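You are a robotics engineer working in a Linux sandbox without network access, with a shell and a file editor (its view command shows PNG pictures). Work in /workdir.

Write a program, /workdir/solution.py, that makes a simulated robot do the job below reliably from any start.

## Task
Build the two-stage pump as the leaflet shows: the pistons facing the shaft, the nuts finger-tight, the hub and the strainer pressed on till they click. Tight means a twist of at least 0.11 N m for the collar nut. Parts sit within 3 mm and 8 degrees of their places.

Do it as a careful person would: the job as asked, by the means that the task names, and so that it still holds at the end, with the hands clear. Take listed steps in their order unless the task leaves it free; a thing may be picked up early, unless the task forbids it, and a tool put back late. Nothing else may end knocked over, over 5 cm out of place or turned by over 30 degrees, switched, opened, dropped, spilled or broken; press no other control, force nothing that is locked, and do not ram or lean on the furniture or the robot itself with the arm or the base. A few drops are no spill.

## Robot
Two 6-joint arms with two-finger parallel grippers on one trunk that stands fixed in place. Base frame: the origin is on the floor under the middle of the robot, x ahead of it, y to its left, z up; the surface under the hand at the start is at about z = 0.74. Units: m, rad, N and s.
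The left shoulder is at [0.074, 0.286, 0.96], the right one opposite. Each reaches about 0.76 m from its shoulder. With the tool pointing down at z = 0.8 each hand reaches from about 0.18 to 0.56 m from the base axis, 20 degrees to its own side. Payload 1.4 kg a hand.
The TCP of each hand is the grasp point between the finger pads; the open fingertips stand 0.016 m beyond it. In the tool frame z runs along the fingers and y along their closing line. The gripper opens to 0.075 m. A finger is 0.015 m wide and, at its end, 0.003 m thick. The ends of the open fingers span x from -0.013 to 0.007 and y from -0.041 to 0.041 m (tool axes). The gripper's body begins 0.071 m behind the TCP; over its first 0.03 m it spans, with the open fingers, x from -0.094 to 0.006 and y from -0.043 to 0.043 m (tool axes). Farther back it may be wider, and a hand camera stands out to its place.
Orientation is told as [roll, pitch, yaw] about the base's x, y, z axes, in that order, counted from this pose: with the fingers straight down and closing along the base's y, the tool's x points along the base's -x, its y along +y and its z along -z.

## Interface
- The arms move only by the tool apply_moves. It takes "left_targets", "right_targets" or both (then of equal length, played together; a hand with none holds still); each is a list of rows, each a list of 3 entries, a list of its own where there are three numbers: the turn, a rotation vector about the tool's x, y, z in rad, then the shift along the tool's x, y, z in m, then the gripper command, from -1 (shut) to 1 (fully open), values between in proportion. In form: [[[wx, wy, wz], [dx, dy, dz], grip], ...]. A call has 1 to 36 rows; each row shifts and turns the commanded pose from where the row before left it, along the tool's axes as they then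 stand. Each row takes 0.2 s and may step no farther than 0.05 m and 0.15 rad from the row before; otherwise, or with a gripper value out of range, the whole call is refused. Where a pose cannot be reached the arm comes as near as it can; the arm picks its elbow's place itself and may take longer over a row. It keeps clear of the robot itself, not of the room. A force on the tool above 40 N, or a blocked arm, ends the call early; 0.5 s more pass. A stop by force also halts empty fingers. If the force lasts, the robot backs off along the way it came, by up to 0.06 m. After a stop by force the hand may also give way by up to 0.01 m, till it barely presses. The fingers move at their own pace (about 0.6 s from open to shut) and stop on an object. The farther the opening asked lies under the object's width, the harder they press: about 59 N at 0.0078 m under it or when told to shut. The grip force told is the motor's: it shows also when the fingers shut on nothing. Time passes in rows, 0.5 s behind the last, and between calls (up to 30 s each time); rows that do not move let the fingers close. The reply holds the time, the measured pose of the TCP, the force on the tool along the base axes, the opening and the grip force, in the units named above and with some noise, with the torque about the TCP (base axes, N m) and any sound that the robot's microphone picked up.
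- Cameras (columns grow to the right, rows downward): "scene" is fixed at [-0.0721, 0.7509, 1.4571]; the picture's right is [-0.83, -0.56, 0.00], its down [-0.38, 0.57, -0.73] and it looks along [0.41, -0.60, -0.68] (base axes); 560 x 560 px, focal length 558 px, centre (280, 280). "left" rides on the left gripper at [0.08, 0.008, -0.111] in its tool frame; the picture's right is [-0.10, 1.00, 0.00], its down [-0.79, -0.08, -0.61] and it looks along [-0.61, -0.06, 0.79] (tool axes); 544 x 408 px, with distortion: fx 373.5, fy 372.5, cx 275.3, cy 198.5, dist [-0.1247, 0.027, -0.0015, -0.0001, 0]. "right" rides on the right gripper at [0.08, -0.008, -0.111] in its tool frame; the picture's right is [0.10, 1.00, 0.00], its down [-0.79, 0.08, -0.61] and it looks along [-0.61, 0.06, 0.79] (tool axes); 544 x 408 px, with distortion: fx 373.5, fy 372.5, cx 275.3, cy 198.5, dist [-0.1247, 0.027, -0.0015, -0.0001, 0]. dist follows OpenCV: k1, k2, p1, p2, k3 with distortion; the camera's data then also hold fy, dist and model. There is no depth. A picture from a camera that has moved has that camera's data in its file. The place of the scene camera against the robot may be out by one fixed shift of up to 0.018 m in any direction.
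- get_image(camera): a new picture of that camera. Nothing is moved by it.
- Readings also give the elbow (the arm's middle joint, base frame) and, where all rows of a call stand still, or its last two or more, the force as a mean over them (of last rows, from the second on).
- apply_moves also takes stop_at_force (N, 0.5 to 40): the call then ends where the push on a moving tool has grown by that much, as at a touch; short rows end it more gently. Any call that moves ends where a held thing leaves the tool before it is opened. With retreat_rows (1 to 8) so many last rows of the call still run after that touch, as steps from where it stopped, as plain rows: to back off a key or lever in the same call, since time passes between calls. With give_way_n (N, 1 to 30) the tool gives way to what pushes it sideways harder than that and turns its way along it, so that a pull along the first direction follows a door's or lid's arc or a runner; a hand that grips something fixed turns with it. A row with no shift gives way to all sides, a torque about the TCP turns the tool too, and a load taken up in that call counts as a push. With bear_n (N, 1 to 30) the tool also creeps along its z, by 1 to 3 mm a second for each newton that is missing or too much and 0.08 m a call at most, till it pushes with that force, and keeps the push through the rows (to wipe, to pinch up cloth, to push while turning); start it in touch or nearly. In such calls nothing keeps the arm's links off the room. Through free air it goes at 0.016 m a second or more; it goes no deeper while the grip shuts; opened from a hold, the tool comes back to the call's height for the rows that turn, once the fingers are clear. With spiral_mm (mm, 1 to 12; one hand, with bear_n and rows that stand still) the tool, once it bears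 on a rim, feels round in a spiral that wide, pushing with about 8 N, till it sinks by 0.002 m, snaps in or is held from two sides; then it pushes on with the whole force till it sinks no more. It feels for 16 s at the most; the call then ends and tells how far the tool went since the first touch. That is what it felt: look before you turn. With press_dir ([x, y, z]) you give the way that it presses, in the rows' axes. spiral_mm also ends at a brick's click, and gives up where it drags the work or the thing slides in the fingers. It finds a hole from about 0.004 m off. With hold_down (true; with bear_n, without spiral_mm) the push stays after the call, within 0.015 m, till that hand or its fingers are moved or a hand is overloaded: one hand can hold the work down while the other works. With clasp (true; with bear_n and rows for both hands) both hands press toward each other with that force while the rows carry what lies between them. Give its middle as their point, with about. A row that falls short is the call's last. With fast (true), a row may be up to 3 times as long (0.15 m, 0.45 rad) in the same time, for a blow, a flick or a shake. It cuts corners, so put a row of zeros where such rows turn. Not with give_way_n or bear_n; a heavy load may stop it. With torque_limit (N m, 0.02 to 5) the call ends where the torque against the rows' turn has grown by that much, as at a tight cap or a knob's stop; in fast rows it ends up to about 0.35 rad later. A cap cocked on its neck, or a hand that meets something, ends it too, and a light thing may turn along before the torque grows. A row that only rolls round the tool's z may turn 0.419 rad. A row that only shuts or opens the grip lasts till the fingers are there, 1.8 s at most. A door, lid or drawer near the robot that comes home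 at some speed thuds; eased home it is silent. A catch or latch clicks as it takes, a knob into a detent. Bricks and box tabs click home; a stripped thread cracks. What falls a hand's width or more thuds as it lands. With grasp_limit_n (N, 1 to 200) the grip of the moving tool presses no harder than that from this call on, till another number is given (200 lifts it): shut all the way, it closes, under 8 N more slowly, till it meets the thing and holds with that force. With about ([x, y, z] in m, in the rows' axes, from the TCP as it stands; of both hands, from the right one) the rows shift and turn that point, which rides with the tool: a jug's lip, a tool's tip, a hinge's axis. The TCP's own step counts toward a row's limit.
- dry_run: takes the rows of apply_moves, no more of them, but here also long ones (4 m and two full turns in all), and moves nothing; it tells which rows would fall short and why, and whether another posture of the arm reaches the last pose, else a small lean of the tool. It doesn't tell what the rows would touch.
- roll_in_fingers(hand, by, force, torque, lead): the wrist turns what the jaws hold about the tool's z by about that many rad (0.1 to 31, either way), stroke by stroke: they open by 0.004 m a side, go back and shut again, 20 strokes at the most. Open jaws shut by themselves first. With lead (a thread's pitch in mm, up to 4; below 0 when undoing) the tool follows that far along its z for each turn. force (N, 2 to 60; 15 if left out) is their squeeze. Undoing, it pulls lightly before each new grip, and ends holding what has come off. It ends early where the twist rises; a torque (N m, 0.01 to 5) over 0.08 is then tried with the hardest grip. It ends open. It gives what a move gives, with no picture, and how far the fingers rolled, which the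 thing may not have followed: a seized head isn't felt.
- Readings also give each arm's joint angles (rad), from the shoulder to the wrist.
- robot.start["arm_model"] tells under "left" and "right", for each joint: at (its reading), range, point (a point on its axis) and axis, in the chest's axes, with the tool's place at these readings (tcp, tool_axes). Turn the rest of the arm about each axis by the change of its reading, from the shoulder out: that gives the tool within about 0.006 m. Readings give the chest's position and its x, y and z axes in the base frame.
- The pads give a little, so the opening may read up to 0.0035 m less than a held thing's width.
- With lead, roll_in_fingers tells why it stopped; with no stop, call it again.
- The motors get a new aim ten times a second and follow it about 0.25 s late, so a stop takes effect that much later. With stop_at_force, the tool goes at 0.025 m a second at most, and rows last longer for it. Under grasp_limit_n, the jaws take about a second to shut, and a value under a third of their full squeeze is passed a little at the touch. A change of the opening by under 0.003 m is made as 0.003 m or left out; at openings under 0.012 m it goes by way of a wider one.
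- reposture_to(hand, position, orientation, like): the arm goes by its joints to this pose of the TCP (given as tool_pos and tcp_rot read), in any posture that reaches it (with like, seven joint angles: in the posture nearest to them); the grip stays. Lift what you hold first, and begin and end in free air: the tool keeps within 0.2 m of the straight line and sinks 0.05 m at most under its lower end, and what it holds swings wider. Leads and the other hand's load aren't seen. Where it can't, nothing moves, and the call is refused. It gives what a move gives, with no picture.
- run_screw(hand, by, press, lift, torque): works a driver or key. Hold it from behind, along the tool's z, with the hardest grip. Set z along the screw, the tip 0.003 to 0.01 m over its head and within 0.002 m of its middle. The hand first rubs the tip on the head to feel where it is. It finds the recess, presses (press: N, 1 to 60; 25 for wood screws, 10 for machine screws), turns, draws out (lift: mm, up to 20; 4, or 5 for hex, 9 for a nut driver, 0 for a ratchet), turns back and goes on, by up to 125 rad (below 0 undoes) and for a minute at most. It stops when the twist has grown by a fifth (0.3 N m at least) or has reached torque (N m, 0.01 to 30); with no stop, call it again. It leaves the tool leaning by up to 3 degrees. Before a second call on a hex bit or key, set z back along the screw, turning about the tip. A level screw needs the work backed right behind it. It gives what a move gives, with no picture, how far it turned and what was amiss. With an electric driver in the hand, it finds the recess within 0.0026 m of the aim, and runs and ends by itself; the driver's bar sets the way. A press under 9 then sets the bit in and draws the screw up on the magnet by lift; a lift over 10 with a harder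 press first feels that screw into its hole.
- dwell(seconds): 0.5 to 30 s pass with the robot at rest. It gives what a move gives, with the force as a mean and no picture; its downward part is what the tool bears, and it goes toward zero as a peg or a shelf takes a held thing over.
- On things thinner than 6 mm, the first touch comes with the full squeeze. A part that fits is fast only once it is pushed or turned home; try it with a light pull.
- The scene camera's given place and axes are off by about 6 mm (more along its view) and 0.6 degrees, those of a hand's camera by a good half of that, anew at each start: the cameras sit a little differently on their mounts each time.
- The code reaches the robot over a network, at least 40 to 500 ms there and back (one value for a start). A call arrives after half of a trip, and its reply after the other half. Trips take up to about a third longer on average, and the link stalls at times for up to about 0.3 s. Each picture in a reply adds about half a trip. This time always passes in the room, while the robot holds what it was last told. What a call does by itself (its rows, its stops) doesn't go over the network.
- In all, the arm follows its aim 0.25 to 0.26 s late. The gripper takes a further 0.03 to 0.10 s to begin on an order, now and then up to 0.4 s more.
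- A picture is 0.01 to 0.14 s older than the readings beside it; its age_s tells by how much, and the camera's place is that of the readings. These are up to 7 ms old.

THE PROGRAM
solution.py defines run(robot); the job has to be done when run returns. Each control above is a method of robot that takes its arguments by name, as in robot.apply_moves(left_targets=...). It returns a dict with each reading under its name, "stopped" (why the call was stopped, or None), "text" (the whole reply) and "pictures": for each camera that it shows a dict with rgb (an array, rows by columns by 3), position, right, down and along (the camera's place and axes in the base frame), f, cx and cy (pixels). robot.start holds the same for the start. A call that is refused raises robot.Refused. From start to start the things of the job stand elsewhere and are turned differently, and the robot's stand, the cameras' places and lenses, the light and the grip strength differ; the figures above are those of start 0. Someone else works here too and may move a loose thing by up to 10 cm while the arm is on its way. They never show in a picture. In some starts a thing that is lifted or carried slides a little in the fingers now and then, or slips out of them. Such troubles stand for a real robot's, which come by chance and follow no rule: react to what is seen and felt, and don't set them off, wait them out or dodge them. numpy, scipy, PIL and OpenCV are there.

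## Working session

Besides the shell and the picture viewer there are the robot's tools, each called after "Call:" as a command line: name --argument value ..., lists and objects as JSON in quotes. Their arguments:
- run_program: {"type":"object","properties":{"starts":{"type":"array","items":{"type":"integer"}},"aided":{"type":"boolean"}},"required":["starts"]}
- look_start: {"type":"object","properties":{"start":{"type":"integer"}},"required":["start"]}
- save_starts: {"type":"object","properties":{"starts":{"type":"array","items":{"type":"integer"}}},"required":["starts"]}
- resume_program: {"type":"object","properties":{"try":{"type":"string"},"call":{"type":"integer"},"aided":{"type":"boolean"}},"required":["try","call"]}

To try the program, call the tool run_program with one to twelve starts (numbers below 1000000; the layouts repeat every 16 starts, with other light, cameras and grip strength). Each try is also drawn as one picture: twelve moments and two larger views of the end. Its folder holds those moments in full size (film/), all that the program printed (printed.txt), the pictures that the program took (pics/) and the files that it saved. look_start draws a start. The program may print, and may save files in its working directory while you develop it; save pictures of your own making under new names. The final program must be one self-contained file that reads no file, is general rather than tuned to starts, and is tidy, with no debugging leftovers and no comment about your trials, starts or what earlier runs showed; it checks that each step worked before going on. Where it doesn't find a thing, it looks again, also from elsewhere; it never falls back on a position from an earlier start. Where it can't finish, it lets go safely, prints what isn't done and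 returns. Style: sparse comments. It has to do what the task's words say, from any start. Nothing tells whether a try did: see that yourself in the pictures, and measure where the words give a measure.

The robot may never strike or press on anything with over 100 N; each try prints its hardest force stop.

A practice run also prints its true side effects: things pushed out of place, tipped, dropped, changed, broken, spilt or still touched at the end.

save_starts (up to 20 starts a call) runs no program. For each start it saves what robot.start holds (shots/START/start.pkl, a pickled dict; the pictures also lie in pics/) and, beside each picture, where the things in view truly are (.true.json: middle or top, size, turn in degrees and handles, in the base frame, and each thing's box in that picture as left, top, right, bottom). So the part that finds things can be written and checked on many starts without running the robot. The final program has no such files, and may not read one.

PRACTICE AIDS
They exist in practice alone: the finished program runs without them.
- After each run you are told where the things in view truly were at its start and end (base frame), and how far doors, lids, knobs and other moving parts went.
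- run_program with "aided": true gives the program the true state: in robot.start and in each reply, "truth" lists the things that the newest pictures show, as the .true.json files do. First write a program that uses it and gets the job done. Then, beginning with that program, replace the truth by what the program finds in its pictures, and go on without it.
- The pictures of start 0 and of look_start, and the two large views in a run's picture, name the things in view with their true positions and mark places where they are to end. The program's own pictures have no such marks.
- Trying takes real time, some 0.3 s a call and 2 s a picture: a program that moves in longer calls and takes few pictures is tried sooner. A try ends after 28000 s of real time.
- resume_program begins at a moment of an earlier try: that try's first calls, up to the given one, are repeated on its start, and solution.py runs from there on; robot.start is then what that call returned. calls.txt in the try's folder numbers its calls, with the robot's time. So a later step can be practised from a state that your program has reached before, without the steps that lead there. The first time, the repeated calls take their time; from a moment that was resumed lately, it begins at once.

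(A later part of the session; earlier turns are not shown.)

```bash
cd /workdir && cat src/75_handle.py src/77_nuts.py
```

```text
# ---------------------------------------------------------------- taking, setting down and fitting one part

def squash(tool, middle, share):
    """How rubber gives way between the fingers."""
    about = frame(middle, tool[:3, :3])
    return about @ np.diag([1 + share / 2, 1 - share, 1, 1]) @ inv(about)


class Handler:
    def __init__(self, survey, planner):
        self.survey, self.planner, self.scene, self.arms = survey, planner, survey.scene, survey.arms

    def see_part(self, arm, view, part, spread):
        """Fits a resting part; what it seems to be off in height is put down to the arm."""
        others = self.survey.nearby(arm, view, [part])
        fit = refit(view, part.kind, part.pose, others, spread)
        note("  part", fit.quality, fit.weakest, fit.count, fit.state * 1e3)  #dbg
        show(view, "part", [(view, part.kind.shape, fit.move @ part.pose, others)])  #dbg
        if fit.quality < 0.33 - glare(part.kind, not part.upright) / 2 or fit.count < 40:
            return False
        upright, part.pose = part.upright, fit.move @ part.pose
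        if part.kind is PLATE:
            spin_plate(view, part, others)
        if upright:
            part.pose = shifted(part.pose, -Z * fit.state[2])
            arm.offset = frame(-Z * fit.state[2]) @ arm.offset
        return True

    def see_held(self, arm, view, loose=False, needed=True):
        """Fits the part in the fingers, where it may have slid."""
        part, kind, pose = arm.load, arm.load.kind, view.tool @ arm.hold
        axis = pose[:3, 2]
        across = unit(np.cross(view.tool[:3, 1], axis))
        about = frame(carry(view.tool, Z * 0.01), np.c_[across, np.cross(axis, across), axis])
        others, spin, fits = self.survey.nearby(arm, view, [part]), 2 if kind.period else 0, []
        for share in (0, 0.04, 0.08) if kind is SPIDER else (0,):
            sights = [(view, kind.shape, squash(view.tool, carry(pose, kind.shape.middle), share) @ pose, others)]
            fits.append((Fit(sights, about, sizes((1.2, 0.4, 1.2), (0.3, 0.8, spin)), (5, 3, 2)), sights))
        note("  squash", [pair[0].quality for pair in fits]) if kind is SPIDER else 0  #dbg
        fit, sights = max(fits, key=lambda pair: pair[0].quality)
        sigma = sizes((3, 2, 3), (15, 5, 8)) if loose else sizes((3, 0.5, 4), (0.5, 6, 2 * spin))
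        wide = best_fit(sights, about, sigma, (10, 6, 3, 2), scatter(sigma, 24 if loose or fit.quality < 0.4 else 4))
        note("  held", fit.quality, fit.count, fit.state * 1e3, "wide", wide.quality, wide.state * 1e3)  #dbg
        if wide.quality > fit.quality + 0.04:
            fit = wide
        part.pose = fit.move @ pose
        if kind is PLATE:
            part.pose = Fit([(view, PLATE_HOLES, part.pose, others + [(PLATE_BOSS, part.pose)])], part.pose,
                            sizes(0, (0, 0, 2)), (5, 3, 2)).move @ part.pose
        show(view, "held", [(view, kind.shape, part.pose, others)])  #dbg
        if fit.quality > 0.25:
            arm.hold = inv(view.tool) @ part.pose
        elif needed:
            raise Trouble(f"the {kind.name} isn't seen in the hand")
        return fit.quality > 0.25

    def see_fitted(self, arm, view, part):
        """Follows a fitted part, which may lean and turn in its play."""
        kind, others = part.kind, self.survey.nearby(arm, view, [part])
        if kind is SHAFT and not self.scene.fitted(ECCENTRIC):
            poses = [part.pose @ flat(yaw=k * kind.period) for k in range(10)]
            scores = 0.6 * part.spins + spin_scores(view, kind.shape, poses, others)
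            note("  throw", scores - scores.max())  #dbg
            part.pose, part.spins = poses[scores.argmax()], np.roll(scores, -scores.argmax())
        sigma = sizes(0.3, (0.7, 0.7, 4 if kind.period else 0))
        starts = [sizes(0, (0, 0, turn)) for turn in ((0, 9, -9, 18) if kind in (IDLER, HUB) else (0,))]
        if kind is NUT:
            sigma = sizes((0.3, 0.3, 4), (0, 0, 20))
            starts = [sizes((0, 0, drop), (0, 0, turn)) for drop in (0, -2.5) for turn in (0, 20, -20)]
        fit = best_fit([(view, kind.shape, part.pose, others)], part.pose, sigma, (6, 3, 2), starts)
        note("  fitted", kind.name, fit.quality, fit.count, fit.state * 1e3, untwist(inv(self.scene.pump) @ fit.move @ part.pose) * 1e3)  #dbg
        show(view, "fitted", [(view, kind.shape, fit.move @ part.pose, others)])  #dbg
        if kind is NUT and fit.quality < 0.5 and self.askew(view, part, others, fit.quality):
            return False
        if fit.quality > 0.3:
            part.pose = fit.move @ part.pose
        return fit.quality > 0.3

    def askew(self, view, nut, others, square):
        """Tells whether a nut only lies on its stud's tip, and then counts it as loose again."""
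        sigma = sizes(2, (8, 8, 20))
        fit = best_fit([(view, NUT.shape, nut.pose, others)], nut.pose, sigma, (8, 5, 3, 2), scatter(sigma * 0.7, 24))
        middle = carry(inv(nut.pose) @ fit.move @ nut.pose, NUT.shape.middle)
        note("  askew", fit.quality, middle * 1e3)  #dbg
        if fit.quality > max(square + 0.12, 0.42) and norm(middle[:2]) > 1.6 * MM:
            nut.pose, nut.fitted = fit.move @ nut.pose, False
            self.scene.sort_out()
        return not nut.fitted

    def approach(self, plan):
        """Looks at the part from above; tells whether the plan still holds."""
        arm, part, scene = plan.arm, plan.part, self.scene
        relief, pose, opening = scene.relief(), part.pose @ plan.grasp.pose, plan.grasp.opening + 0.03
        self.survey.make_way(arm, relief)
        least = max(relief.rise(pose[None], hand_cloud(min(opening, SPAN)), MARGIN)[0], 0) + HEADROOM
        above = [shifted(pose, Z * height) for height in np.linspace(max(least + 0.007, 0.045), least, 5)]
        arm.travel(above[np.argmax(np.minimum(arm.chain.solve(above)[1], -0.02))], relief, opening)
        view = arm.look()
        self.survey.locate(arm, view)
        seen = take_stock(view, scene, close=True)
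        show(view, "stock", [(view, *other.solid, ()) for other in scene.loose()])  #dbg
        note("  seen", [other.kind.name for other in seen], gaps((part.pose @ plan.grasp.pose)[None], pose[None])[0] * 1e3)  #dbg
        if part not in scene.parts or part not in seen and not self.see_part(arm, view, part, 5):
            part.belief *= part in seen
            scene.sort_out()
            self.survey.search(part.kind, part.middle)
            return False
        cost = pose_costs(arm, part.kind, part.pose[None], [plan.grasp], scene.relief([part]))[0, 0]
        moved = gaps((part.pose @ plan.grasp.pose)[None], pose[None])[0]
        return cost < plan.cost + 0.8 and norm(moved[:3]) < 0.02 and norm(moved[3:]) < 0.25

    def hover(self, arm, part, grasp):
        """Brings the fingertips just over the part and looks at it closely; gives the pose of the grasp."""
        pose = part.pose @ grasp.pose
        arm.failures.append(pose)
        height = max(self.scene.relief().rise(pose[None], hand_cloud(grasp.opening), 8)[0], 0) + 5 * MM
        arm.grip = grip_for(grasp.opening)
        arm.nudge(shifted(pose, Z * height))
        for _ in range(2):
            view = arm.look()
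            shown = view.clear(carry(part.pose, part.kind.crown), self.survey.nearby(arm, view, [part])).mean()
            if shown > 0.3 and not self.see_part(arm, view, part, 2.5):
                raise Trouble(f"the {part.kind.name} isn't where it was")
            pose = part.pose @ grasp.pose
            far = norm(arm.gap(pose)[:2]) > 4 * MM
            arm.settle(shifted(pose, Z * height), MM, 3)
            if not far:
                break
        return pose

    def grab(self, arm, part, grasp):
        pose = self.hover(arm, part, grasp)
        if arm.sink(pose) > 2.5 * MM:
            raise Trouble(f"the fingers meet something by the {part.kind.name}")
        hold, squeeze = inv(arm.pose) @ part.pose, 6 if part.kind is SPIDER else 200
        hold[1, 3] = inv(grasp.pose)[1, 3]
        tips_over = grasp.skew and abs((grasp.slant @ hold)[1, 3]) < 6 * MM
        arm.shut(min(squeeze, 8) if tips_over else squeeze)
        note("  closed", arm.opening * 1e3, grasp.width * 1e3, grasp.skew * 1e3, untwist(inv(arm.pose) @ part.pose @ grasp.pose) * 1e3, arm.force)  #dbg
        if not -6 * MM < arm.opening - grasp.width < grasp.skew + 3 * MM or arm.opening < 1.5 * MM:
            arm.open(grasp.opening)
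            raise Trouble(f"the fingers miss the {part.kind.name}")
        arm.take(part, hold, grasp)
        arm.shift(Z * 0.012)
        if arm.squeeze < squeeze:
            arm.shut(squeeze)
            note("  squeezed", arm.opening * 1e3)  #dbg
        arm.check_load()
        if grasp.skew and arm.opening < grasp.width + grasp.skew / 2 - MM:
            arm.hold = grasp.slant @ hold
        self.see_held(arm, arm.look(), loose=grasp.price > 0.9)
        arm.failures.pop()

    def drag(self, arm, part, hook, way):
        arm.sink(shifted(self.hover(arm, part, hook), Z * 4 * MM), MM)
        arm.press(3, 0.008)
        start = arm.pose
        arm.press(2, way=way)
        note("  dragged", way * 1e3, (arm.pose - start)[:3, 3] * 1e3, (start - part.pose @ hook.pose)[:3, 3] * 1e3, arm.force, sounds(arm))  #dbg
        part.pose, part.range = shifted(part.pose, (arm.pose - start)[:3, 3] * [1, 1, 0]), 0.3
        self.scene.sort_out()
        arm.relax()
        self.withdraw(arm, part)

    @staticmethod
    def withdraw(arm, part):
        rise = Relief([carry(part.pose, part.kind.skin)]).rise(arm.pose[None], arm.cloud(), 8)[0]
        arm.rise(max(rise, 0) + 8 * MM)

    def release(self, arm):
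        part = arm.load
        arm.relax()
        part.pose = arm.pose @ arm.hold
        arm.open(arm.passing)
        arm.load = None
        self.withdraw(arm, part)

    def set_down(self, arm, goal):
        part, relief = arm.load, self.scene.relief([arm.load])
        arm.travel(shifted(goal, Z * 0.015) @ inv(arm.hold), relief)
        seen = self.see_held(arm, arm.look(), needed=False)
        arm.settle(shifted(goal, Z * 0.008) @ inv(arm.hold), 2 * MM)
        arm.press(4, 0.014)
        arm.check_load()
        note("  down", self.height(arm, goal) * 1e3)  #dbg
        self.release(arm)
        part.pose = shifted(goal, (part.pose[:3, 3] - goal[:3, 3]) * [1, 1, 0])
        part.belief, part.range, part.spins = 5.0, 0.3, 0.0
        self.scene.sort_out()
        if not (seen and part.upright):
            self.doubt(part)

    def doubt(self, part):
        """Notes that a part may have rolled on since it was let go."""
        part.belief = 0.9
        self.scene.astray.add(part.kind)
        self.scene.sort_out()

    def let_go(self, arm):
        """Lowers what the arm holds onto whatever is under it."""
        part = arm.load
        for _ in range(2):
            arm.press(4, 0.08)
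        self.release(arm)
        self.doubt(part)

    def put_aside(self, arm, seat=None):
        """Sets down what the arm holds, upright if it can."""
        part, planner = arm.load, self.planner
        plan = seat and seat.kind is part.kind and planner.place(arm, *planner.stages(part, seat))
        plan = plan or planner.place(arm, *planner.stands(part))
        plan = plan or planner.place(arm, *planner.stands(part, tilt_of(arm.pose @ arm.hold)))
        if plan:
            self.set_down(arm, plan.goal)
        else:
            self.let_go(arm)

    def fetch(self, seat, parts=None):
        """Ends with a part held so that it can go to the seat. Given parts are only stood where that is easy."""
        for _ in range(10):
            if not self.scene.loose(seat.kind):
                self.survey.search(seat.kind, self.scene.pump[:3, 3])
            loose = self.scene.loose(seat.kind)
            in_the_way = [part for part in loose if self.scene.by_pump(part, 0.07)]
            plan = self.planner.choose(seat, parts or in_the_way or loose, not parts)
            arm, part, way = plan.arm, plan.part, (plan.goal - plan.part.pose)[:3, 3]
            note(part.kind.name, arm.side, plan.cost, plan.final, "tool", (part.pose @ plan.grasp.pose)[2, :2] / -DEG, part.middle, plan.grasp.width * 1e3)  #dbg
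            if not self.approach(plan):
                if parts and part not in self.scene.parts:
                    return None
                continue
            if not plan.grasp.width:
                self.drag(arm, part, plan.grasp, way)
                continue
            self.grab(arm, part, plan.grasp)
            direct = plan.final and self.planner.place(arm, seat.goals, leeway=seat.leeway)
            if direct:
                return direct
            planned = not plan.final and self.planner.place(arm, plan.goal[None])
            if planned and planned.cost < plan.cost:
                self.set_down(arm, plan.goal)
            else:
                self.put_aside(arm, seat)
            if parts and part in parts and part.upright:
                return None
        raise Trouble(f"the {seat.kind.name} can't be taken")

    @staticmethod
    def height(arm, goal):
        return (arm.pose @ arm.hold)[2, 3] - goal[2, 3] + max(arm.force[2], 0) / RIGIDITY

    def sight(self, arm, seat):
        """Sees pump, held part and seat anew; gives the goal."""
        arm.check_load()
        view = arm.look()
        self.survey.locate(arm, view)
        self.see_held(arm, view)
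        if seat.anchor:
            before = seat.anchor.pose
            self.see_fitted(arm, view, seat.anchor)
            seat.follow(seat.anchor.pose @ inv(before))
        return seat.nearest(arm.load.pose)

    def align(self, arm, seat, height, within):
        """Brings the held part over its seat, by what the camera sees of both."""
        for _ in range(3):
            goal = self.sight(arm, seat)
            gap = gaps(shifted(goal, Z * height)[None], (arm.pose @ arm.hold)[None])[0]
            note("  align", gap * 1e3)  #dbg
            if norm(gap[:2]) < within and norm(gap[3:]) < 25 * within:
                break
            arm.settle(shifted(goal, Z * height) @ inv(arm.hold), 0.7 * within, 4)
            if norm(gap[:2]) < 2 * within and norm(gap[3:]) < 50 * within:
                break
        return goal

    def lower(self, arm, goal, short):
        """Presses lightly for as long as the part sinks; tells whether it has come near enough to the goal."""
        before = np.inf
        while before - 1.5 * MM > (height := self.height(arm, goal)) > short + 2.5 * MM:
            before = height
            arm.press(6, height)
            arm.check_load()
            note("  press", self.height(arm, goal) * 1e3, gaps(goal[None], (arm.pose @ arm.hold)[None])[0] * 1e3, arm.force, sounds(arm))  #dbg
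        return height <= short + 2.5 * MM

    def insert(self, arm, seat, goal):
        """Lowers the held part till it bears on its seat; gives the goal."""
        part, relief = arm.load, self.scene.relief([arm.load])
        height = max(relief.rise(goal[None], part.kind.cloud, 4)[0], seat.mouth) + 7 * MM
        arm.travel(shifted(goal, Z * height) @ inv(arm.hold), relief)
        goal, height = self.align(arm, seat, height, 1.2 * MM), seat.mouth + 3 * MM
        arm.sink(shifted(goal, Z * height) @ inv(arm.hold))
        for attempt in range(4):
            height = max(height, self.height(arm, goal))
            goal = self.align(arm, seat, height, 0.5 * MM)
            if self.lower(arm, goal, seat.short):
                return goal
            arm.press(8, spiral_mm=2 + attempt)
            note("  spiral", self.height(arm, goal) * 1e3, arm.force, sounds(arm))  #dbg
            if self.lower(arm, goal, seat.short):
                return goal
            height = self.height(arm, goal) + 3 * MM
            arm.relax()
            arm.shift(Z * 4 * MM)
        raise Trouble(f"the {part.kind.name} doesn't go into its place")

    def push(self, part, width, force):
        """Pushes a fitted part home with the fingertips `width` apart; gives the arm that did."""
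        top, others = part.kind.height / MM, self.scene.relief([part])
        grasps = [grasp for pitch in PITCHES for grasp in Grip(width, top, top + 8, slack=0).grasps(turns(15), pitch * DEG)]
        poses, plans = part.pose @ poses_of(grasps), []
        for arm in self.arms:
            cost = pose_costs(arm, part.kind, part.pose[None], grasps, others)[0] + 0.3 * norm(gaps(poses, arm.pose[None]))
            plans.append(Plan(cost.min(), arm, part, grasps[cost.argmin()], poses[cost.argmin()]))
        if not (plan := cheapest(plans)):
            raise Failure(f"no hand has room to push the {part.kind.name} home")
        arm, relief, above = plan.arm, self.scene.relief(), shifted(plan.goal, Z * 0.012)
        self.survey.make_way(arm, relief)
        arm.travel(above, relief, width * MM)
        self.survey.locate(arm, arm.look())
        arm.settle(above, MM, 3)
        arm.press(force, 0.012)
        height = max(arm.force[2], 0) / RIGIDITY - arm.gap(plan.goal)[2]
        note("  pushed", height * 1e3, arm.force, sounds(arm))  #dbg
        arm.relax()
        arm.rise(0.015)
        if height > 2.5 * MM:
            raise Trouble(f"the {part.kind.name} isn't home")
        return arm

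    def inspect(self, part, arm):
        """Looks at a fitted part, from elsewhere if need be; tells whether it has stayed in its place."""
        survey, relief = self.survey, self.scene.relief()
        rise = max(relief.rise(arm.aim[None], hand_cloud(SPAN), 6)[0] + 5 * MM, 0)
        arm.travel(shifted(arm.aim, Z * rise), relief, SPAN)
        for yaw in (None, 0, 50, -50):
            if view := arm.look() if yaw is None else survey.peek(arm, part.middle, yaw, 0.91):
                survey.locate(arm, view)
                if self.see_fitted(arm, view, part) or not part.fitted:
                    return part.fitted
        self.scene.lose(part)
        survey.search(part.kind, part.middle)
        return False

    def recover(self):
        """Frees the hands after a mishap."""
        for arm in self.arms:
            part = arm.load
            if part and arm.holding:
                self.put_aside(arm)
            elif part:
                arm.load, part.pose = None, arm.pose @ arm.hold
                self.scene.lose(part)
                arm.rise(0.05)
                self.survey.search(part.kind, part.middle)
            rise = self.scene.relief().rise(arm.pose[None], arm.cloud(), MARGIN)[0]
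            if rise > 0:
                arm.rise(rise + HEADROOM)
# ---------------------------------------------------------------- running a nut down its stud

THREAD, TIGHT, NOTCH = 1.25 * MM, 0.22, 15 * DEG
STROKES = [NUT.grips[0].grasps([30 * DEG], pitch * DEG)[0] for pitch in PITCHES + [-12]]


class Spanner:
    """Turns a nut with the fingers, in strokes about the stud. Angles count clockwise from a stroke's beginning."""

    def __init__(self, handler, nut, level):
        self.handler, self.nut, self.level = handler, nut, level
        others, options = handler.scene.relief([nut]), []
        places = np.array([nut.pose @ flat(yaw=-k * NOTCH) for k in range(24)])
        for arm in handler.arms:
            cost = pose_costs(arm, NUT, places, STROKES, others)
            for notches, price in ((12, 0.0), (8, 0.3), (4, 1.2)):
                worst = np.max([np.roll(cost, -k, 0) for k in range(notches + 1)], 0) + price
                options.append((worst.min(), arm, notches, *np.unravel_index(worst.argmin(), worst.shape)))
        cost, self.arm, notches, first, grasp = min(options, key=lambda option: option[0])
        if cost == np.inf:
            raise Failure("no hand has room to turn the nut")
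        self.sweep, self.grasp, self.yaw = notches * NOTCH, STROKES[grasp], yaw_of(places[first])
        self.angle, self.bias = -first % 4 * NOTCH, np.zeros(3)
        note("spanner", self.arm.side, cost, notches * 15, "pitch", self.grasp.pose[2, 0] / -DEG)  #dbg

    @property
    def height(self):
        return self.nut.pose[2, 3] - self.level

    def tool(self, angle, sunk=0.0):
        x, y, z = self.nut.pose[:3, 3]
        return flat(x, y, max(z - sunk, self.level), self.yaw - angle) @ self.grasp.pose

    def see(self):
        view = self.arm.look()
        self.handler.survey.locate(self.arm, view)
        if not self.handler.see_fitted(self.arm, view, self.nut):
            raise Trouble("the nut isn't seen on its thread")

    def reach(self):
        arm, relief = self.arm, self.handler.scene.relief()
        self.handler.survey.make_way(arm, relief)
        arm.travel(shifted(self.tool(self.angle), Z * 0.017), relief, self.grasp.opening)
        self.see()
        arm.settle(shifted(self.tool(self.angle), Z * 0.014), MM, 3)
        if arm.sink(self.tool(self.angle), MM) > 3 * MM:
            raise Trouble("the fingers meet something by the nut")
        self.bias = (arm.aim[:3, 3] - arm.pose[:3, 3]) / 2

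    def arc(self, start, end, step, sunk=0.0):
        count = int(abs(end - start) / step) + 1
        return [shifted(self.tool(angle, sunk), self.bias) for angle in np.linspace(start, end, count + 1)[1:]]

    def spin(self, turn):
        """Quick strokes, each with a light push, while the nut is still well above its seat."""
        aims, grips = [self.arm.aim], []
        for stroke in range(max(int(turn / self.sweep), 1)):
            sunk = THREAD * (stroke + 1) * self.sweep / math.tau
            fore, back = self.arc(self.angle, self.sweep, 0.425, sunk + 0.5 * MM), self.arc(self.sweep, 0, 0.425, sunk)
            aims += aims[-1:] + fore + 2 * fore[-1:] + back
            grips += [-1] * (len(fore) + 2) + [grip_for(self.grasp.opening)] * (len(back) + 1)
            self.angle = 0.0
        if not self.arm.move(aims[1:], grips, fast=True):
            raise Trouble("the nut doesn't run freely")
        self.bias += self.arm.gap(self.tool(0, sunk))[:3] / 2

    def pull(self):
        """A slow stroke; tells how far it went before the twist stopped it."""
        arm, start = self.arm, self.angle
        fore = [arm.aim] + self.arc(start, self.sweep, 0.14)
        arm.move(fore, [-1] * len(fore), torque_limit=TIGHT)
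        self.angle = self.sweep / 2 + yaw_of(self.tool(self.sweep / 2) @ inv(arm.pose))
        note("  pull", start / DEG, self.angle / DEG, arm.opening * 1e3, np.array(arm.reply[arm.side + "_wrist_torque"]), arm.force, arm.reply["stopped"], sounds(arm))  #dbg
        return self.angle - start if "torque" in (arm.reply["stopped"] or "") else np.inf

    def regrip(self):
        start, self.angle = self.angle, wrap(self.angle, 60 * DEG)
        back = [self.arm.aim] + self.arc(start, self.angle, 0.425)
        self.arm.move(back, [grip_for(self.grasp.opening)] * len(back), fast=True)
        self.bias += self.arm.gap(self.tool(self.angle))[:3] / 2

    def finish(self):
        """Slow strokes till the twist stops two in a row, the second one at once."""
        before = np.inf
        for _ in range(int(3 * math.tau / self.sweep) + 4):
            went = self.pull()
            if before < np.inf and went < 12 * DEG:
                return True
            before = went
            if self.angle > self.sweep - 20 * DEG:
                self.regrip()
        return False

    def tighten(self):
        self.reach()
        for _ in range(8):
            if self.height < 2.4 * MM:
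                break
            self.spin(min((self.height - 1.6 * MM) / THREAD, 2) * math.tau)
            self.see()
            note("  spun", self.height * 1e3, self.bias * 1e3, self.arm.reply["time_s"])  #dbg
        tight = self.finish()
        self.arm.open(self.grasp.opening)
        self.see()
        self.arm.shift(Z * 0.017)
        note("  tight", tight, self.height * 1e3)  #dbg
        if not tight or self.height > 3 * MM:
            raise Trouble("the nut isn't tight on the carrier")
```

```bash
cd /workdir && cat src/60_plan.py src/25_parts.py
```

```text
# ---------------------------------------------------------------- choosing arm, grasp and pose

PITCHES = [0, 7, 14, 20, 25, 29, 33, 40]
BARE = Relief()


class Seat:
    """Where a part belongs. On its way down it has to find a hole or pin `mouth` mm above the goal. A light push
    may leave it `short` mm above the goal, and the fingers may be held up by `leeway` mm. The goals move with the
    `anchor`, if there is one."""

    def __init__(self, kind, goals, mouth, short=0, leeway=0, anchor=None):
        self.kind, self.goals, self.anchor = kind, np.array(goals), anchor
        self.mouth, self.short, self.leeway = mouth * MM, short * MM, leeway * MM

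    def nearest(self, pose):
        return self.goals[norm(gaps(self.goals, pose[None])).argmin()]

    def follow(self, change):
        if self.kind is SHAFT:
            self.goals = self.goals @ flat(yaw=-yaw_of(change))
        else:
            self.goals = change @ self.goals


class Plan:
    def __init__(self, cost, arm, part, grasp, goal):
        self.cost, self.arm, self.part, self.grasp, self.goal, self.final = cost, arm, part, grasp, goal, False


def cheapest(plans):
    return min((plan for plan in plans if plan and plan.cost < np.inf), key=lambda plan: plan.cost, default=None)


@functools.cache
def level_grasps(kind):
    grip, grasps = kind.grips[0], []
    for pitch in PITCHES + [-12, -24]:
        grasps += grip.grasps(grip.yaws, pitch * DEG)
        grasps += grip.grasps(grip.yaws, pitch * DEG, rise=5 * MM, price=0.4) * (kind is PISTON)
    return grasps


@functools.cache
def rough_grasps(kind):
    """Also shallow, steep and lopsided ones, which do for fetching a part from an awkward place."""
    grasps, first = list(level_grasps(kind)), kind.grips[0]
    for pitch in (46, 52, 60, -36):
        grasps += first.grasps(first.yaws, pitch * DEG)
    for grip in kind.grips:
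        for flip in (0, math.pi)[:1 if len(grip.yaws) > 30 else 2]:
            for pitch in (0, 14, 26, 38, -14):
                for rise in (0, 11.5 * MM - grip.low)[:1 + (grip.low < 10 * MM)]:
                    grasps += grip.grasps(grip.yaws, pitch * DEG, 0, flip, rise, 1.0)
        for flip in (0, math.pi):
            for pitch in (0, 14, 26, 36, -14, -26):
                for roll in (7, 13, 20, 27, 33):
                    grasps += grip.grasps(grip.yaws, pitch * DEG, roll * DEG, flip, 0, 1.5 + (roll / 22) ** 2)
    return grasps


@functools.cache
def hooks(kind):
    """Poses with the shut fingertips in the part's bore."""
    grasps = []
    for pitch in (0, 14, 26, 36, -14, -26):
        for roll in (0, 12, 20, 27, 33, 39, -12, -20, -27, -33, -39):
            rotation = rot(X * roll * DEG) @ rot(-Y * pitch * DEG) @ DOWN
            hook = Grasp(frame(Z * (kind.bore - 2 * MM) - rotation[:, 2] * TIP, rotation), 0.0, 0.0, (roll / 30) ** 2)
            grasps += [hook.moved(flat(yaw=yaw)) for yaw in turns(15)]
    return grasps


def grasps_of(part, rough=False):
    if part.upright:
        return rough_grasps(part.kind) if rough else level_grasps(part.kind)
    if tilt_of(part.pose) < 30 * DEG:
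        return rough_grasps(part.kind)
    grasps = [grasp for grip in part.kind.grips for grasp in grip.side_grasps(-part.pose[2, :3])]
    own = Relief([carry(part.pose, part.kind.skin)])
    free = crowding(part.pose @ poses_of(grasps), [grasp.opening + MM for grasp in grasps], own) < np.inf
    return [grasp for grasp, able in zip(grasps, free) if able] + rough_grasps(part.kind) * (tilt_of(part.pose) < 1)


def poses_of(grasps):
    return np.array([grasp.pose for grasp in grasps]).reshape(-1, 4, 4)


def lean_cost(poses):
    pitch = np.arcsin(np.clip(-poses[:, 2, 0], -1, 1))
    return np.where(pitch < -0.02, 0.3 + np.abs(pitch / (36 * DEG)) ** 2, np.abs(pitch / (28 * DEG)) ** 2.3)


def strain(arm, poses, lift=0.0):
    """A cost for nearing the arm's limits at the poses and up to `lift` above them; infinite beyond them."""
    joints, room = arm.chain.solve(poses)
    able = np.flatnonzero(room > 0)
    if len(able) and np.any(lift):
        raised = poses[able].copy()
        raised[:, 2, 3] += np.broadcast_to(lift, len(poses))[able]
        room[able] = np.minimum(room[able], arm.chain.solve(raised, joints[able])[1] + 0.03)
    awkward = 0.08 * joints[:, 5] ** 2 + 0.5 * (joints[:, 4] - 1.57) ** 2
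    return np.where(room > 0, 4 * np.maximum(0.3 - room, 0) + awkward, np.inf)


def crowding(poses, openings, relief, leeway=0.0):
    """A cost for how near the hand comes to things at the poses; infinite where it would touch."""
    cost = np.where(relief.rise(poses, BODY_SKIN, 6) < leeway - 4 * MM, 0.0, np.inf)
    for side, skin in FINGER_SKINS.items():
        fingers = poses.copy()
        fingers[:, :3, 3] += poses[:, :3, 1] * side * np.reshape(openings, (-1, 1)) / 2
        for margin, price in ((1.5, np.inf), (3, 1.0), (6, 0.4), (10, 0.15)):
            able = np.flatnonzero(np.isfinite(cost))
            cost[able[relief.rise(fingers[able], skin, margin) > leeway]] += price
    return cost


def bare_costs(place, grasps):
    """The cost of each grasp for a part at that place on an empty table, whatever the arm."""
    poses = place @ poses_of(grasps)
    return lean_cost(poses) + crowding(poses, [grasp.opening for grasp in grasps], BARE) + 99 * (poses[:, 2, 2] > -0.4)


def pose_costs(arm, kind, places, grasps, others, leeway=0.0):
    """For each place of a part (rows) and each grasp (columns), the cost of having the hand there."""
    poses = (places[:, None] @ poses_of(grasps)).reshape(-1, 4, 4)
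    cost = np.full(len(poses), np.inf)
    away = poses[:, :2, 3] - arm.chain.shoulder[:2]
    spin = np.arctan2(-poses[:, 0, 1], poses[:, 1, 1]) - np.arctan2(away[:, 1], away[:, 0])
    able = np.flatnonzero((poses[:, 2, 2] < -0.4) & (np.cos(spin) > -0.6) & (norm(away - 0.25 * poses[:, :2, 2]) < 0.56))
    lift = np.repeat(others.rise(places, kind.cloud, MARGIN), len(grasps))[able]
    cost[able] = strain(arm, poses[able], np.maximum(lift, 0.02) + HEADROOM) + lean_cost(poses[able])
    able = np.flatnonzero(np.isfinite(cost))
    cost[able] += crowding(poses[able], np.tile([grasp.opening for grasp in grasps], len(places))[able], others, leeway)
    for failure in arm.failures:
        gap = gaps(poses[able], failure[None])
        cost[able] += 1.2 * (norm(gap[:, :2]) < 0.02) * (norm(gap[:, 3:]) < 0.4)
    return cost.reshape(len(places), len(grasps))


class Planner:
    def __init__(self, arms, scene):
        self.arms, self.scene = arms, scene

    @staticmethod
    def picks(arm, part, grasps, others):
        """Those of the grasps by which the arm can take the part, the cheapest first, and their costs."""
        cost = pose_costs(arm, part.kind, part.pose[None], grasps, others)[0] + [grasp.price for grasp in grasps]
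        able = np.flatnonzero(np.isfinite(cost))
        eyes = (part.pose @ poses_of([grasps[k] for k in able]) @ arm.mount)[:, :3, 3]
        near, far = (others.hides(eyes + Z * height, part.middle + Z * 4 * MM) for height in (0.018, 0.045))
        cost[able] += 0.6 * near + 0.6 * far + 2 * (near & far)
        order = able[np.argsort(cost[able])]
        return [grasps[k] for k in order], cost[order]

    def effort(self, part, others, rough=True):
        return min(min(self.picks(arm, part, grasps_of(part, rough), others)[1], default=np.inf) for arm in self.arms)

    def move(self, part, goals, extra=0.0, leeway=0.0, most=200, rough=False):
        """The cheapest way to take the part to one of the goals, each of which has its own extra cost."""
        others, plans = self.scene.relief([part]), []
        for arm in self.arms:
            grasps, picks = self.picks(arm, part, grasps_of(part, rough), others)
            if len(grasps) and len(goals):
                best = np.argsort(picks + bare_costs(goals[0], grasps))[:most]
                grasps, picks = [grasps[k] for k in best], picks[best]
                cost = pose_costs(arm, part.kind, goals, grasps, others, leeway) + picks + np.reshape(extra, (-1, 1))
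                goal, grasp = np.unravel_index(cost.argmin(), cost.shape)
                plans.append(Plan(cost.min(), arm, part, grasps[grasp], goals[goal]))
        return cheapest(plans)

    def place(self, arm, goals, extra=0.0, leeway=0.0):
        """The cheapest goal for what the arm holds, as it holds it."""
        part, grasp = arm.load, Grasp(inv(arm.hold), arm.width, arm.passing - MM)
        if len(goals) == 0:
            return None
        cost = pose_costs(arm, part.kind, goals, [grasp], self.scene.relief([part]), leeway)[:, 0] + extra
        return cheapest([Plan(cost.min(), arm, part, grasp, goals[cost.argmin()])])

    def stands(self, part, tilt=0.0):
        """Poses on free table at that tilt, with a cost for each."""
        spots, room = self.scene.free_spots(part)
        reach = norm(spots[:, None] - [arm.chain.shoulder[:2] for arm in self.arms])
        cost = 20 * np.maximum(0.06 - room, 0) + 5 * np.abs(reach - 0.36).min(1) + norm(spots - part.middle[:2]) / 2
        chosen = []
        for bias in (0, 8 * np.maximum(reach.max(1) - 0.42, 0), 4 * norm(spots - part.middle[:2])):
            for _ in range(min(4, len(spots))):
                chosen.append(np.argmin(cost + bias + 9 * (norm(spots[:, None] - spots[chosen]) < 0.05).any(1)))
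        yaws, rest = turns(30), part.kind.rest(righted(part.pose, tilt) if tilt else np.eye(3))
        poses = [flat(*spots[k], TABLE, yaw) @ rest for k in chosen for yaw in yaws]
        return np.array(poses).reshape(-1, 4, 4), np.repeat(cost[chosen], len(yaws))

    def stages(self, part, seat):
        """Upright poses on free table, with the cost of going on from each to the seat."""
        kind, others, grasps = part.kind, self.scene.relief([part]), level_grasps(part.kind)
        stands, cost = self.stands(part)
        rest = np.full(len(stands), np.inf)
        for arm in self.arms if len(stands) else ():
            seating = pose_costs(arm, kind, seat.goals, grasps, others, seat.leeway).min(0)
            best = np.argsort(seating)[:16]
            rest = np.minimum(rest, (pose_costs(arm, kind, stands, [grasps[k] for k in best], others) + seating[best]).min(1))
        best = np.argsort(cost + rest)[:min(70, np.isfinite(rest).sum())]
        return stands[best], (cost + rest)[best]

    def staging(self, part, seat):
        return self.move(part, *self.stages(part, seat), most=40, rough=True)

    def dragging(self, part, _):
        """The cheapest way to drag a flat part straight over the table to where it is easier to take."""
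        kind, others, plans = part.kind, self.scene.relief([part]), []
        if not (kind.bore and part.upright):
            return None
        steps = polar(np.arange(1, 13)[:, None] * 0.012, turns(15))
        places = np.array([frame(np.r_[step, 0]) @ part.pose for step in steps.reshape(-1, 2)])
        free = np.cumprod((others.rise(places, kind.cloud, 4.5) < 2 * MM).reshape(steps.shape[:2]), 0).ravel() > 0
        onward = np.full(len(places), np.inf)
        for arm in self.arms:
            onward[free] = np.minimum(onward[free], pose_costs(arm, kind, places[free], level_grasps(kind)[::3], others).min(1))
        for arm in self.arms:
            for hook, price in list(zip(*self.picks(arm, part, hooks(kind), others)))[:24]:
                way = np.full(len(places), np.inf)
                way[free] = pose_costs(arm, kind, places[free], [hook], others)[:, 0] + hook.price
                way = np.maximum.accumulate(np.maximum(way, price).reshape(steps.shape[:2])) + 6 * norm(steps)
                cost = way.ravel() + onward
                plans.append(Plan(cost.min(), arm, part, hook, places[cost.argmin()]))
        return cheapest(plans)

    def tipping(self, part, _):
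        """The cheapest way to turn a tumbled part so far that it will fall on toward upright."""
        tilt = tilt_of(part.pose) - 70 * DEG
        if tilt > (0.6 if part.kind in (SHAFT, STRAINER) else 0.1):
            return self.move(part, *self.stands(part, tilt), most=24)
        return None

    def relaying(self, part, _):
        """The cheapest way to lay a lying part where it is easier to stand up."""
        (stands, cost), others = self.stands(part, tilt_of(part.pose)), self.scene.relief([part])
        if tilt_of(part.pose) < 30 * DEG or len(stands) == 0:
            return None
        grasps = grasps_of(Part(part.kind, stands[0]))
        effort = bare_costs(stands[0], grasps) + bare_costs(flat(z=TABLE), grasps) + [grasp.price for grasp in grasps]
        righting = [grasps[k] for k in np.argsort(effort)[:24]]
        cost += np.min([pose_costs(arm, part.kind, stands, righting, others).min(1) for arm in self.arms], 0)
        return self.move(part, stands, cost, most=24)

    def clearing(self, part, _):
        """The cheapest way to set aside a neighbour that keeps the hand off the part."""
        plans, now = [], self.effort(part, self.scene.relief([part]))
        for other in self.scene.loose():
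            if now > 3 and other is not part and other.kind is not BOARD and norm(other.middle - part.middle) < 0.2:
                then = self.effort(part, self.scene.relief([part, other]))
                if then < now - 2:
                    stands, cost = self.stands(other, tilt_of(other.pose) * (not other.upright))
                    far = norm(stands[:, :2, 3] - part.middle[:2]) > 0.15
                    plans.append(self.move(other, stands[far], cost[far] + then, most=24, rough=True))
        return cheapest(plans)

    def shut_in(self, part):
        """Whether a loose part would be hard to take once the pump has grown."""
        grid = slab(-0.06, 0.06, -0.06, 0.06, 0.103)
        built = [carry(self.scene.pump, grid[norm(grid[:, :2]) < 0.06]), carry(self.scene.on_pump(z=107), HUB.skin)]
        now = self.scene.relief([part])
        later = Relief(built, now)
        return (part.kind not in (BOARD, IDLER, SHAFT) and self.effort(part, later, False) > 3
                and self.effort(part, later) > max(self.effort(part, now) + 1, 4))

    def choose(self, seat, parts, direct=True):
        """The next move toward filling the seat with one of the parts."""
        best = cheapest(self.move(part, seat.goals, leeway=seat.leeway) for part in parts if direct and part.upright)
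        if best:
            best.final = True
        detours = {self.staging: 2.0, self.dragging: 3.5, self.clearing: 6.0, self.tipping: 8.0, self.relaying: 16.0}
        for detour, price in detours.items():
            if not best or best.cost > price + 2:
                plan = cheapest(detour(part, seat) for part in parts)
                if plan:
                    plan.cost += price
                    best = cheapest([best, plan])
        if not best:
            raise Trouble(f"no way is found to take the {seat.kind.name}")
        return best
# ---------------------------------------------------------------- the parts and the hand (mm)

WARM, GREY = 8, 9
STUDS = [90 * DEG, 210 * DEG, 330 * DEG]
STUD_RING = 47


def rod(radius, z0, z1, chamfer, colour=None, **options):
    return [Prism(circle(radius), z0, z1 - chamfer, **options),
            Prism(circle(radius - chamfer), z1 - chamfer - 0.1, z1, colour, rims=(0, 1), sides=0)]


def gear():
    flank = [(10.5, 2.3), (15, 1.7), (17.6, 0.8)]
    tooth = [(radius, -width) for radius, width in flank] + flank[::-1]
    teeth = np.vstack([spun(tooth, k * math.pi / 5) for k in range(10)])
    return [Prism(circle(5.9), 0, 11, rims=(0.5, 0)), Prism(teeth, 9.7, 23.4, GREY, rims=(0.5, 1), sides=0.4)]


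def ridge(angle, radii, levels):
    """A radial jaw or leg; each level is its height and its half widths at the two radii."""
    points = [(radius, side * width, z) for z, *widths in levels for radius, width in zip(radii, widths)
              for side in (1, -1)]
    return Wedge(np.array(points) @ rot(Z * angle).T)


def housing():
    pieces = [Prism(box(-85, 85, -100, 100), 0, 10, GREY, rims=(0.4, 1)),
              Prism(box(-112, -80, -29.5, 29.5), 0, 10, GREY, rims=(0.4, 1)),
              Prism(around(circle(62), circle(19.2, (-87.6, 0))), 9, 45.8, GREY, rims=(0, 1)),
              hole(circle(7.2, (-88, 0)), 20, 45.8, rims=(0, 1))]
    for centre in ((0, 0), (0, -30)):
        pieces += [hole(circle(18.3, centre), 31.7, 45.8, rims=(0.5, 1)), hole(circle(6.4, centre), 15, 31.7, rims=(0, 1))]
    pieces += [Prism(circle(3.5, polar(STUD_RING, angle)), 30, 95.2) for angle in STUDS]
    for side in (1, -1):
        pieces += [Prism(circle(6.5, (74.1 * side, y)), 9, 12.6, rims=(0, 0.5), sides=0) for y in (89.1, -89.1)]
        pieces.append(Prism(box(-12.3, 12.3, *sorted([50 * side, 84 * side])), 9, 26.5, rims=(0, 1)))
    return pieces


def shaft():
    return gear() + [Prism(circle(11.3), 20, 41.6), Prism(circle(9.6, (1.5, 0)), 35, 55.3),
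                     Prism(circle(7.45), 50, 87.6, GREY)] + rod(6, 80, 100, 1.5, GREY)


def port_plate():
    pieces = [Prism(circle(58), 0, 7, GREY, rims=(0.5, 1)), Prism(circle(18.4), 7, 17.6, WARM),
              hole(circle(11.8), 0, 17.6, rims=(0.5, 1)), hole(circle(6.45, (0, -30)), 0, 7, rims=(0.5, 1))]
    for angle in STUDS:
        pieces += [hole(circle(4.45, polar(STUD_RING, angle)), 0, 7, rims=(0.5, 1)),
                   Prism(circle(1.7, polar(37, angle)), 7, 12.5, rims=(0.3, 0.3), sides=0.3)]
    return pieces


def plate_holes():
    return [Prism(circle(6.45, (0, -30)), 5, 7, rims=(0, 1), sides=0)] + [
        Prism(circle(4.45, polar(STUD_RING, angle)), 5, 7, rims=(0, 1), sides=0) for angle in STUDS]


def bearing(outer, seal, race, bore, height, colour):
    return [Prism(circle(outer), 0, height, GREY, rims=(0.5, 1)),
            Prism(circle(seal), height - 1, height, colour, rims=(0, 1), sides=0),
            Prism(circle(race), height - 1, height, rims=(0, 1), sides=0), hole(circle(bore), 0, height, rims=(0.3, 1))]


def piston():
    across = rot(Y * math.pi / 2)
    return [Prism(box(-15, 12, -12, 12), 0, 25.7, GREY),
            Prism(circle(6), -24.7, -14.5, pose=frame((0, 0, 17), across), rims=(1, 0.3)),
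            Prism(hexagon(12), 11.5, 14.4, pose=frame((0, 0, 14.4), across), rims=(0.6, 1)),
            hole(circle(4.4), 0, 25.7), hole(circle(2.4, (-10, 0)), 0, 25.7)]


def carrier():
    ends = [polar(STUD_RING, angle) for angle in STUDS]
    return [Prism(around(*[circle(12.6, end) for end in ends]), 0, 7.4, WARM, rims=(0.7, 1)),
            Prism(circle(21.4), 7.4, 19, WARM, rims=(0.5, 1)), hole(circle(17.85), 7.5, 19, rims=(0.4, 1)),
            hole(circle(10.5), 0, 7.5, rims=(1, 0.5))] + [hole(circle(4.45, end), 0, 7.4) for end in ends]


def nut():
    return [Prism(circle(9), 0, 1.6, WARM), Prism(hexagon(13.2, turn=30 * DEG), 1.6, 16, WARM, rims=(0.3, 1), sides=0.6),
            hole(circle(4.1), 0, 16)]


def hub():
    jaws = [ridge(k * 120 * DEG, (11, 19.7), [(12.5, 3.5, 6), (22.5, 3.5, 6), (25, 1.9, 3.4)]) for k in range(3)]
    return [Prism(circle(20), 0, 13, GREY, rims=(0.6, 1)), hole(circle(6.2), 0, 13)] + jaws


def spider():
    levels = [(0, 1, 2.1), (1.8, 1.9, 3.3), (9.2, 1.9, 3.3), (11, 1, 2.1)]
    return [Prism(circle(10.3), 0, 10.3, WARM, rims=(0.5, 1))] + [
        ridge((30 + k * 60) * DEG, (9.3, 20), levels) for k in range(6)]


def strainer():
    return [Prism(circle(7), 0, 15, GREY), Prism(circle(18), 13.2, 16.1), Prism(circle(17.1), 16, 50, GREY),
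            Prism(circle(18), 49.3, 52, GREY)]


def gear_board():
    corners = [circle(8, (x, y)) for x in (-97, 97) for y in (-27, 27)]
    return [Prism(around(*corners), 0, 20, GREY, rims=(0.5, 1))] + [hole(circle(6.3, (x, 0)), 0, 20, rims=(0, 1))
                                                                    for x in (-70, 0, 70)]


def finger(side):
    """A finger, with y counted from its inner face."""
    def level(z, front, back, inner, outer, outer_back):
        return [(front, side * inner, z), (front, side * outer, z), (back, side * inner, z), (back, side * outer_back, z)]

    knee = level(-11.9, 6.1, -29, 0.8, 7.65, 3.8)
    return [Wedge(level(14.5, 6.2, -5.6, 0, 2.9, 2.9) + knee), Wedge(knee + level(-50, 7.4, -62.9, 4.05, 22, 7))]
```

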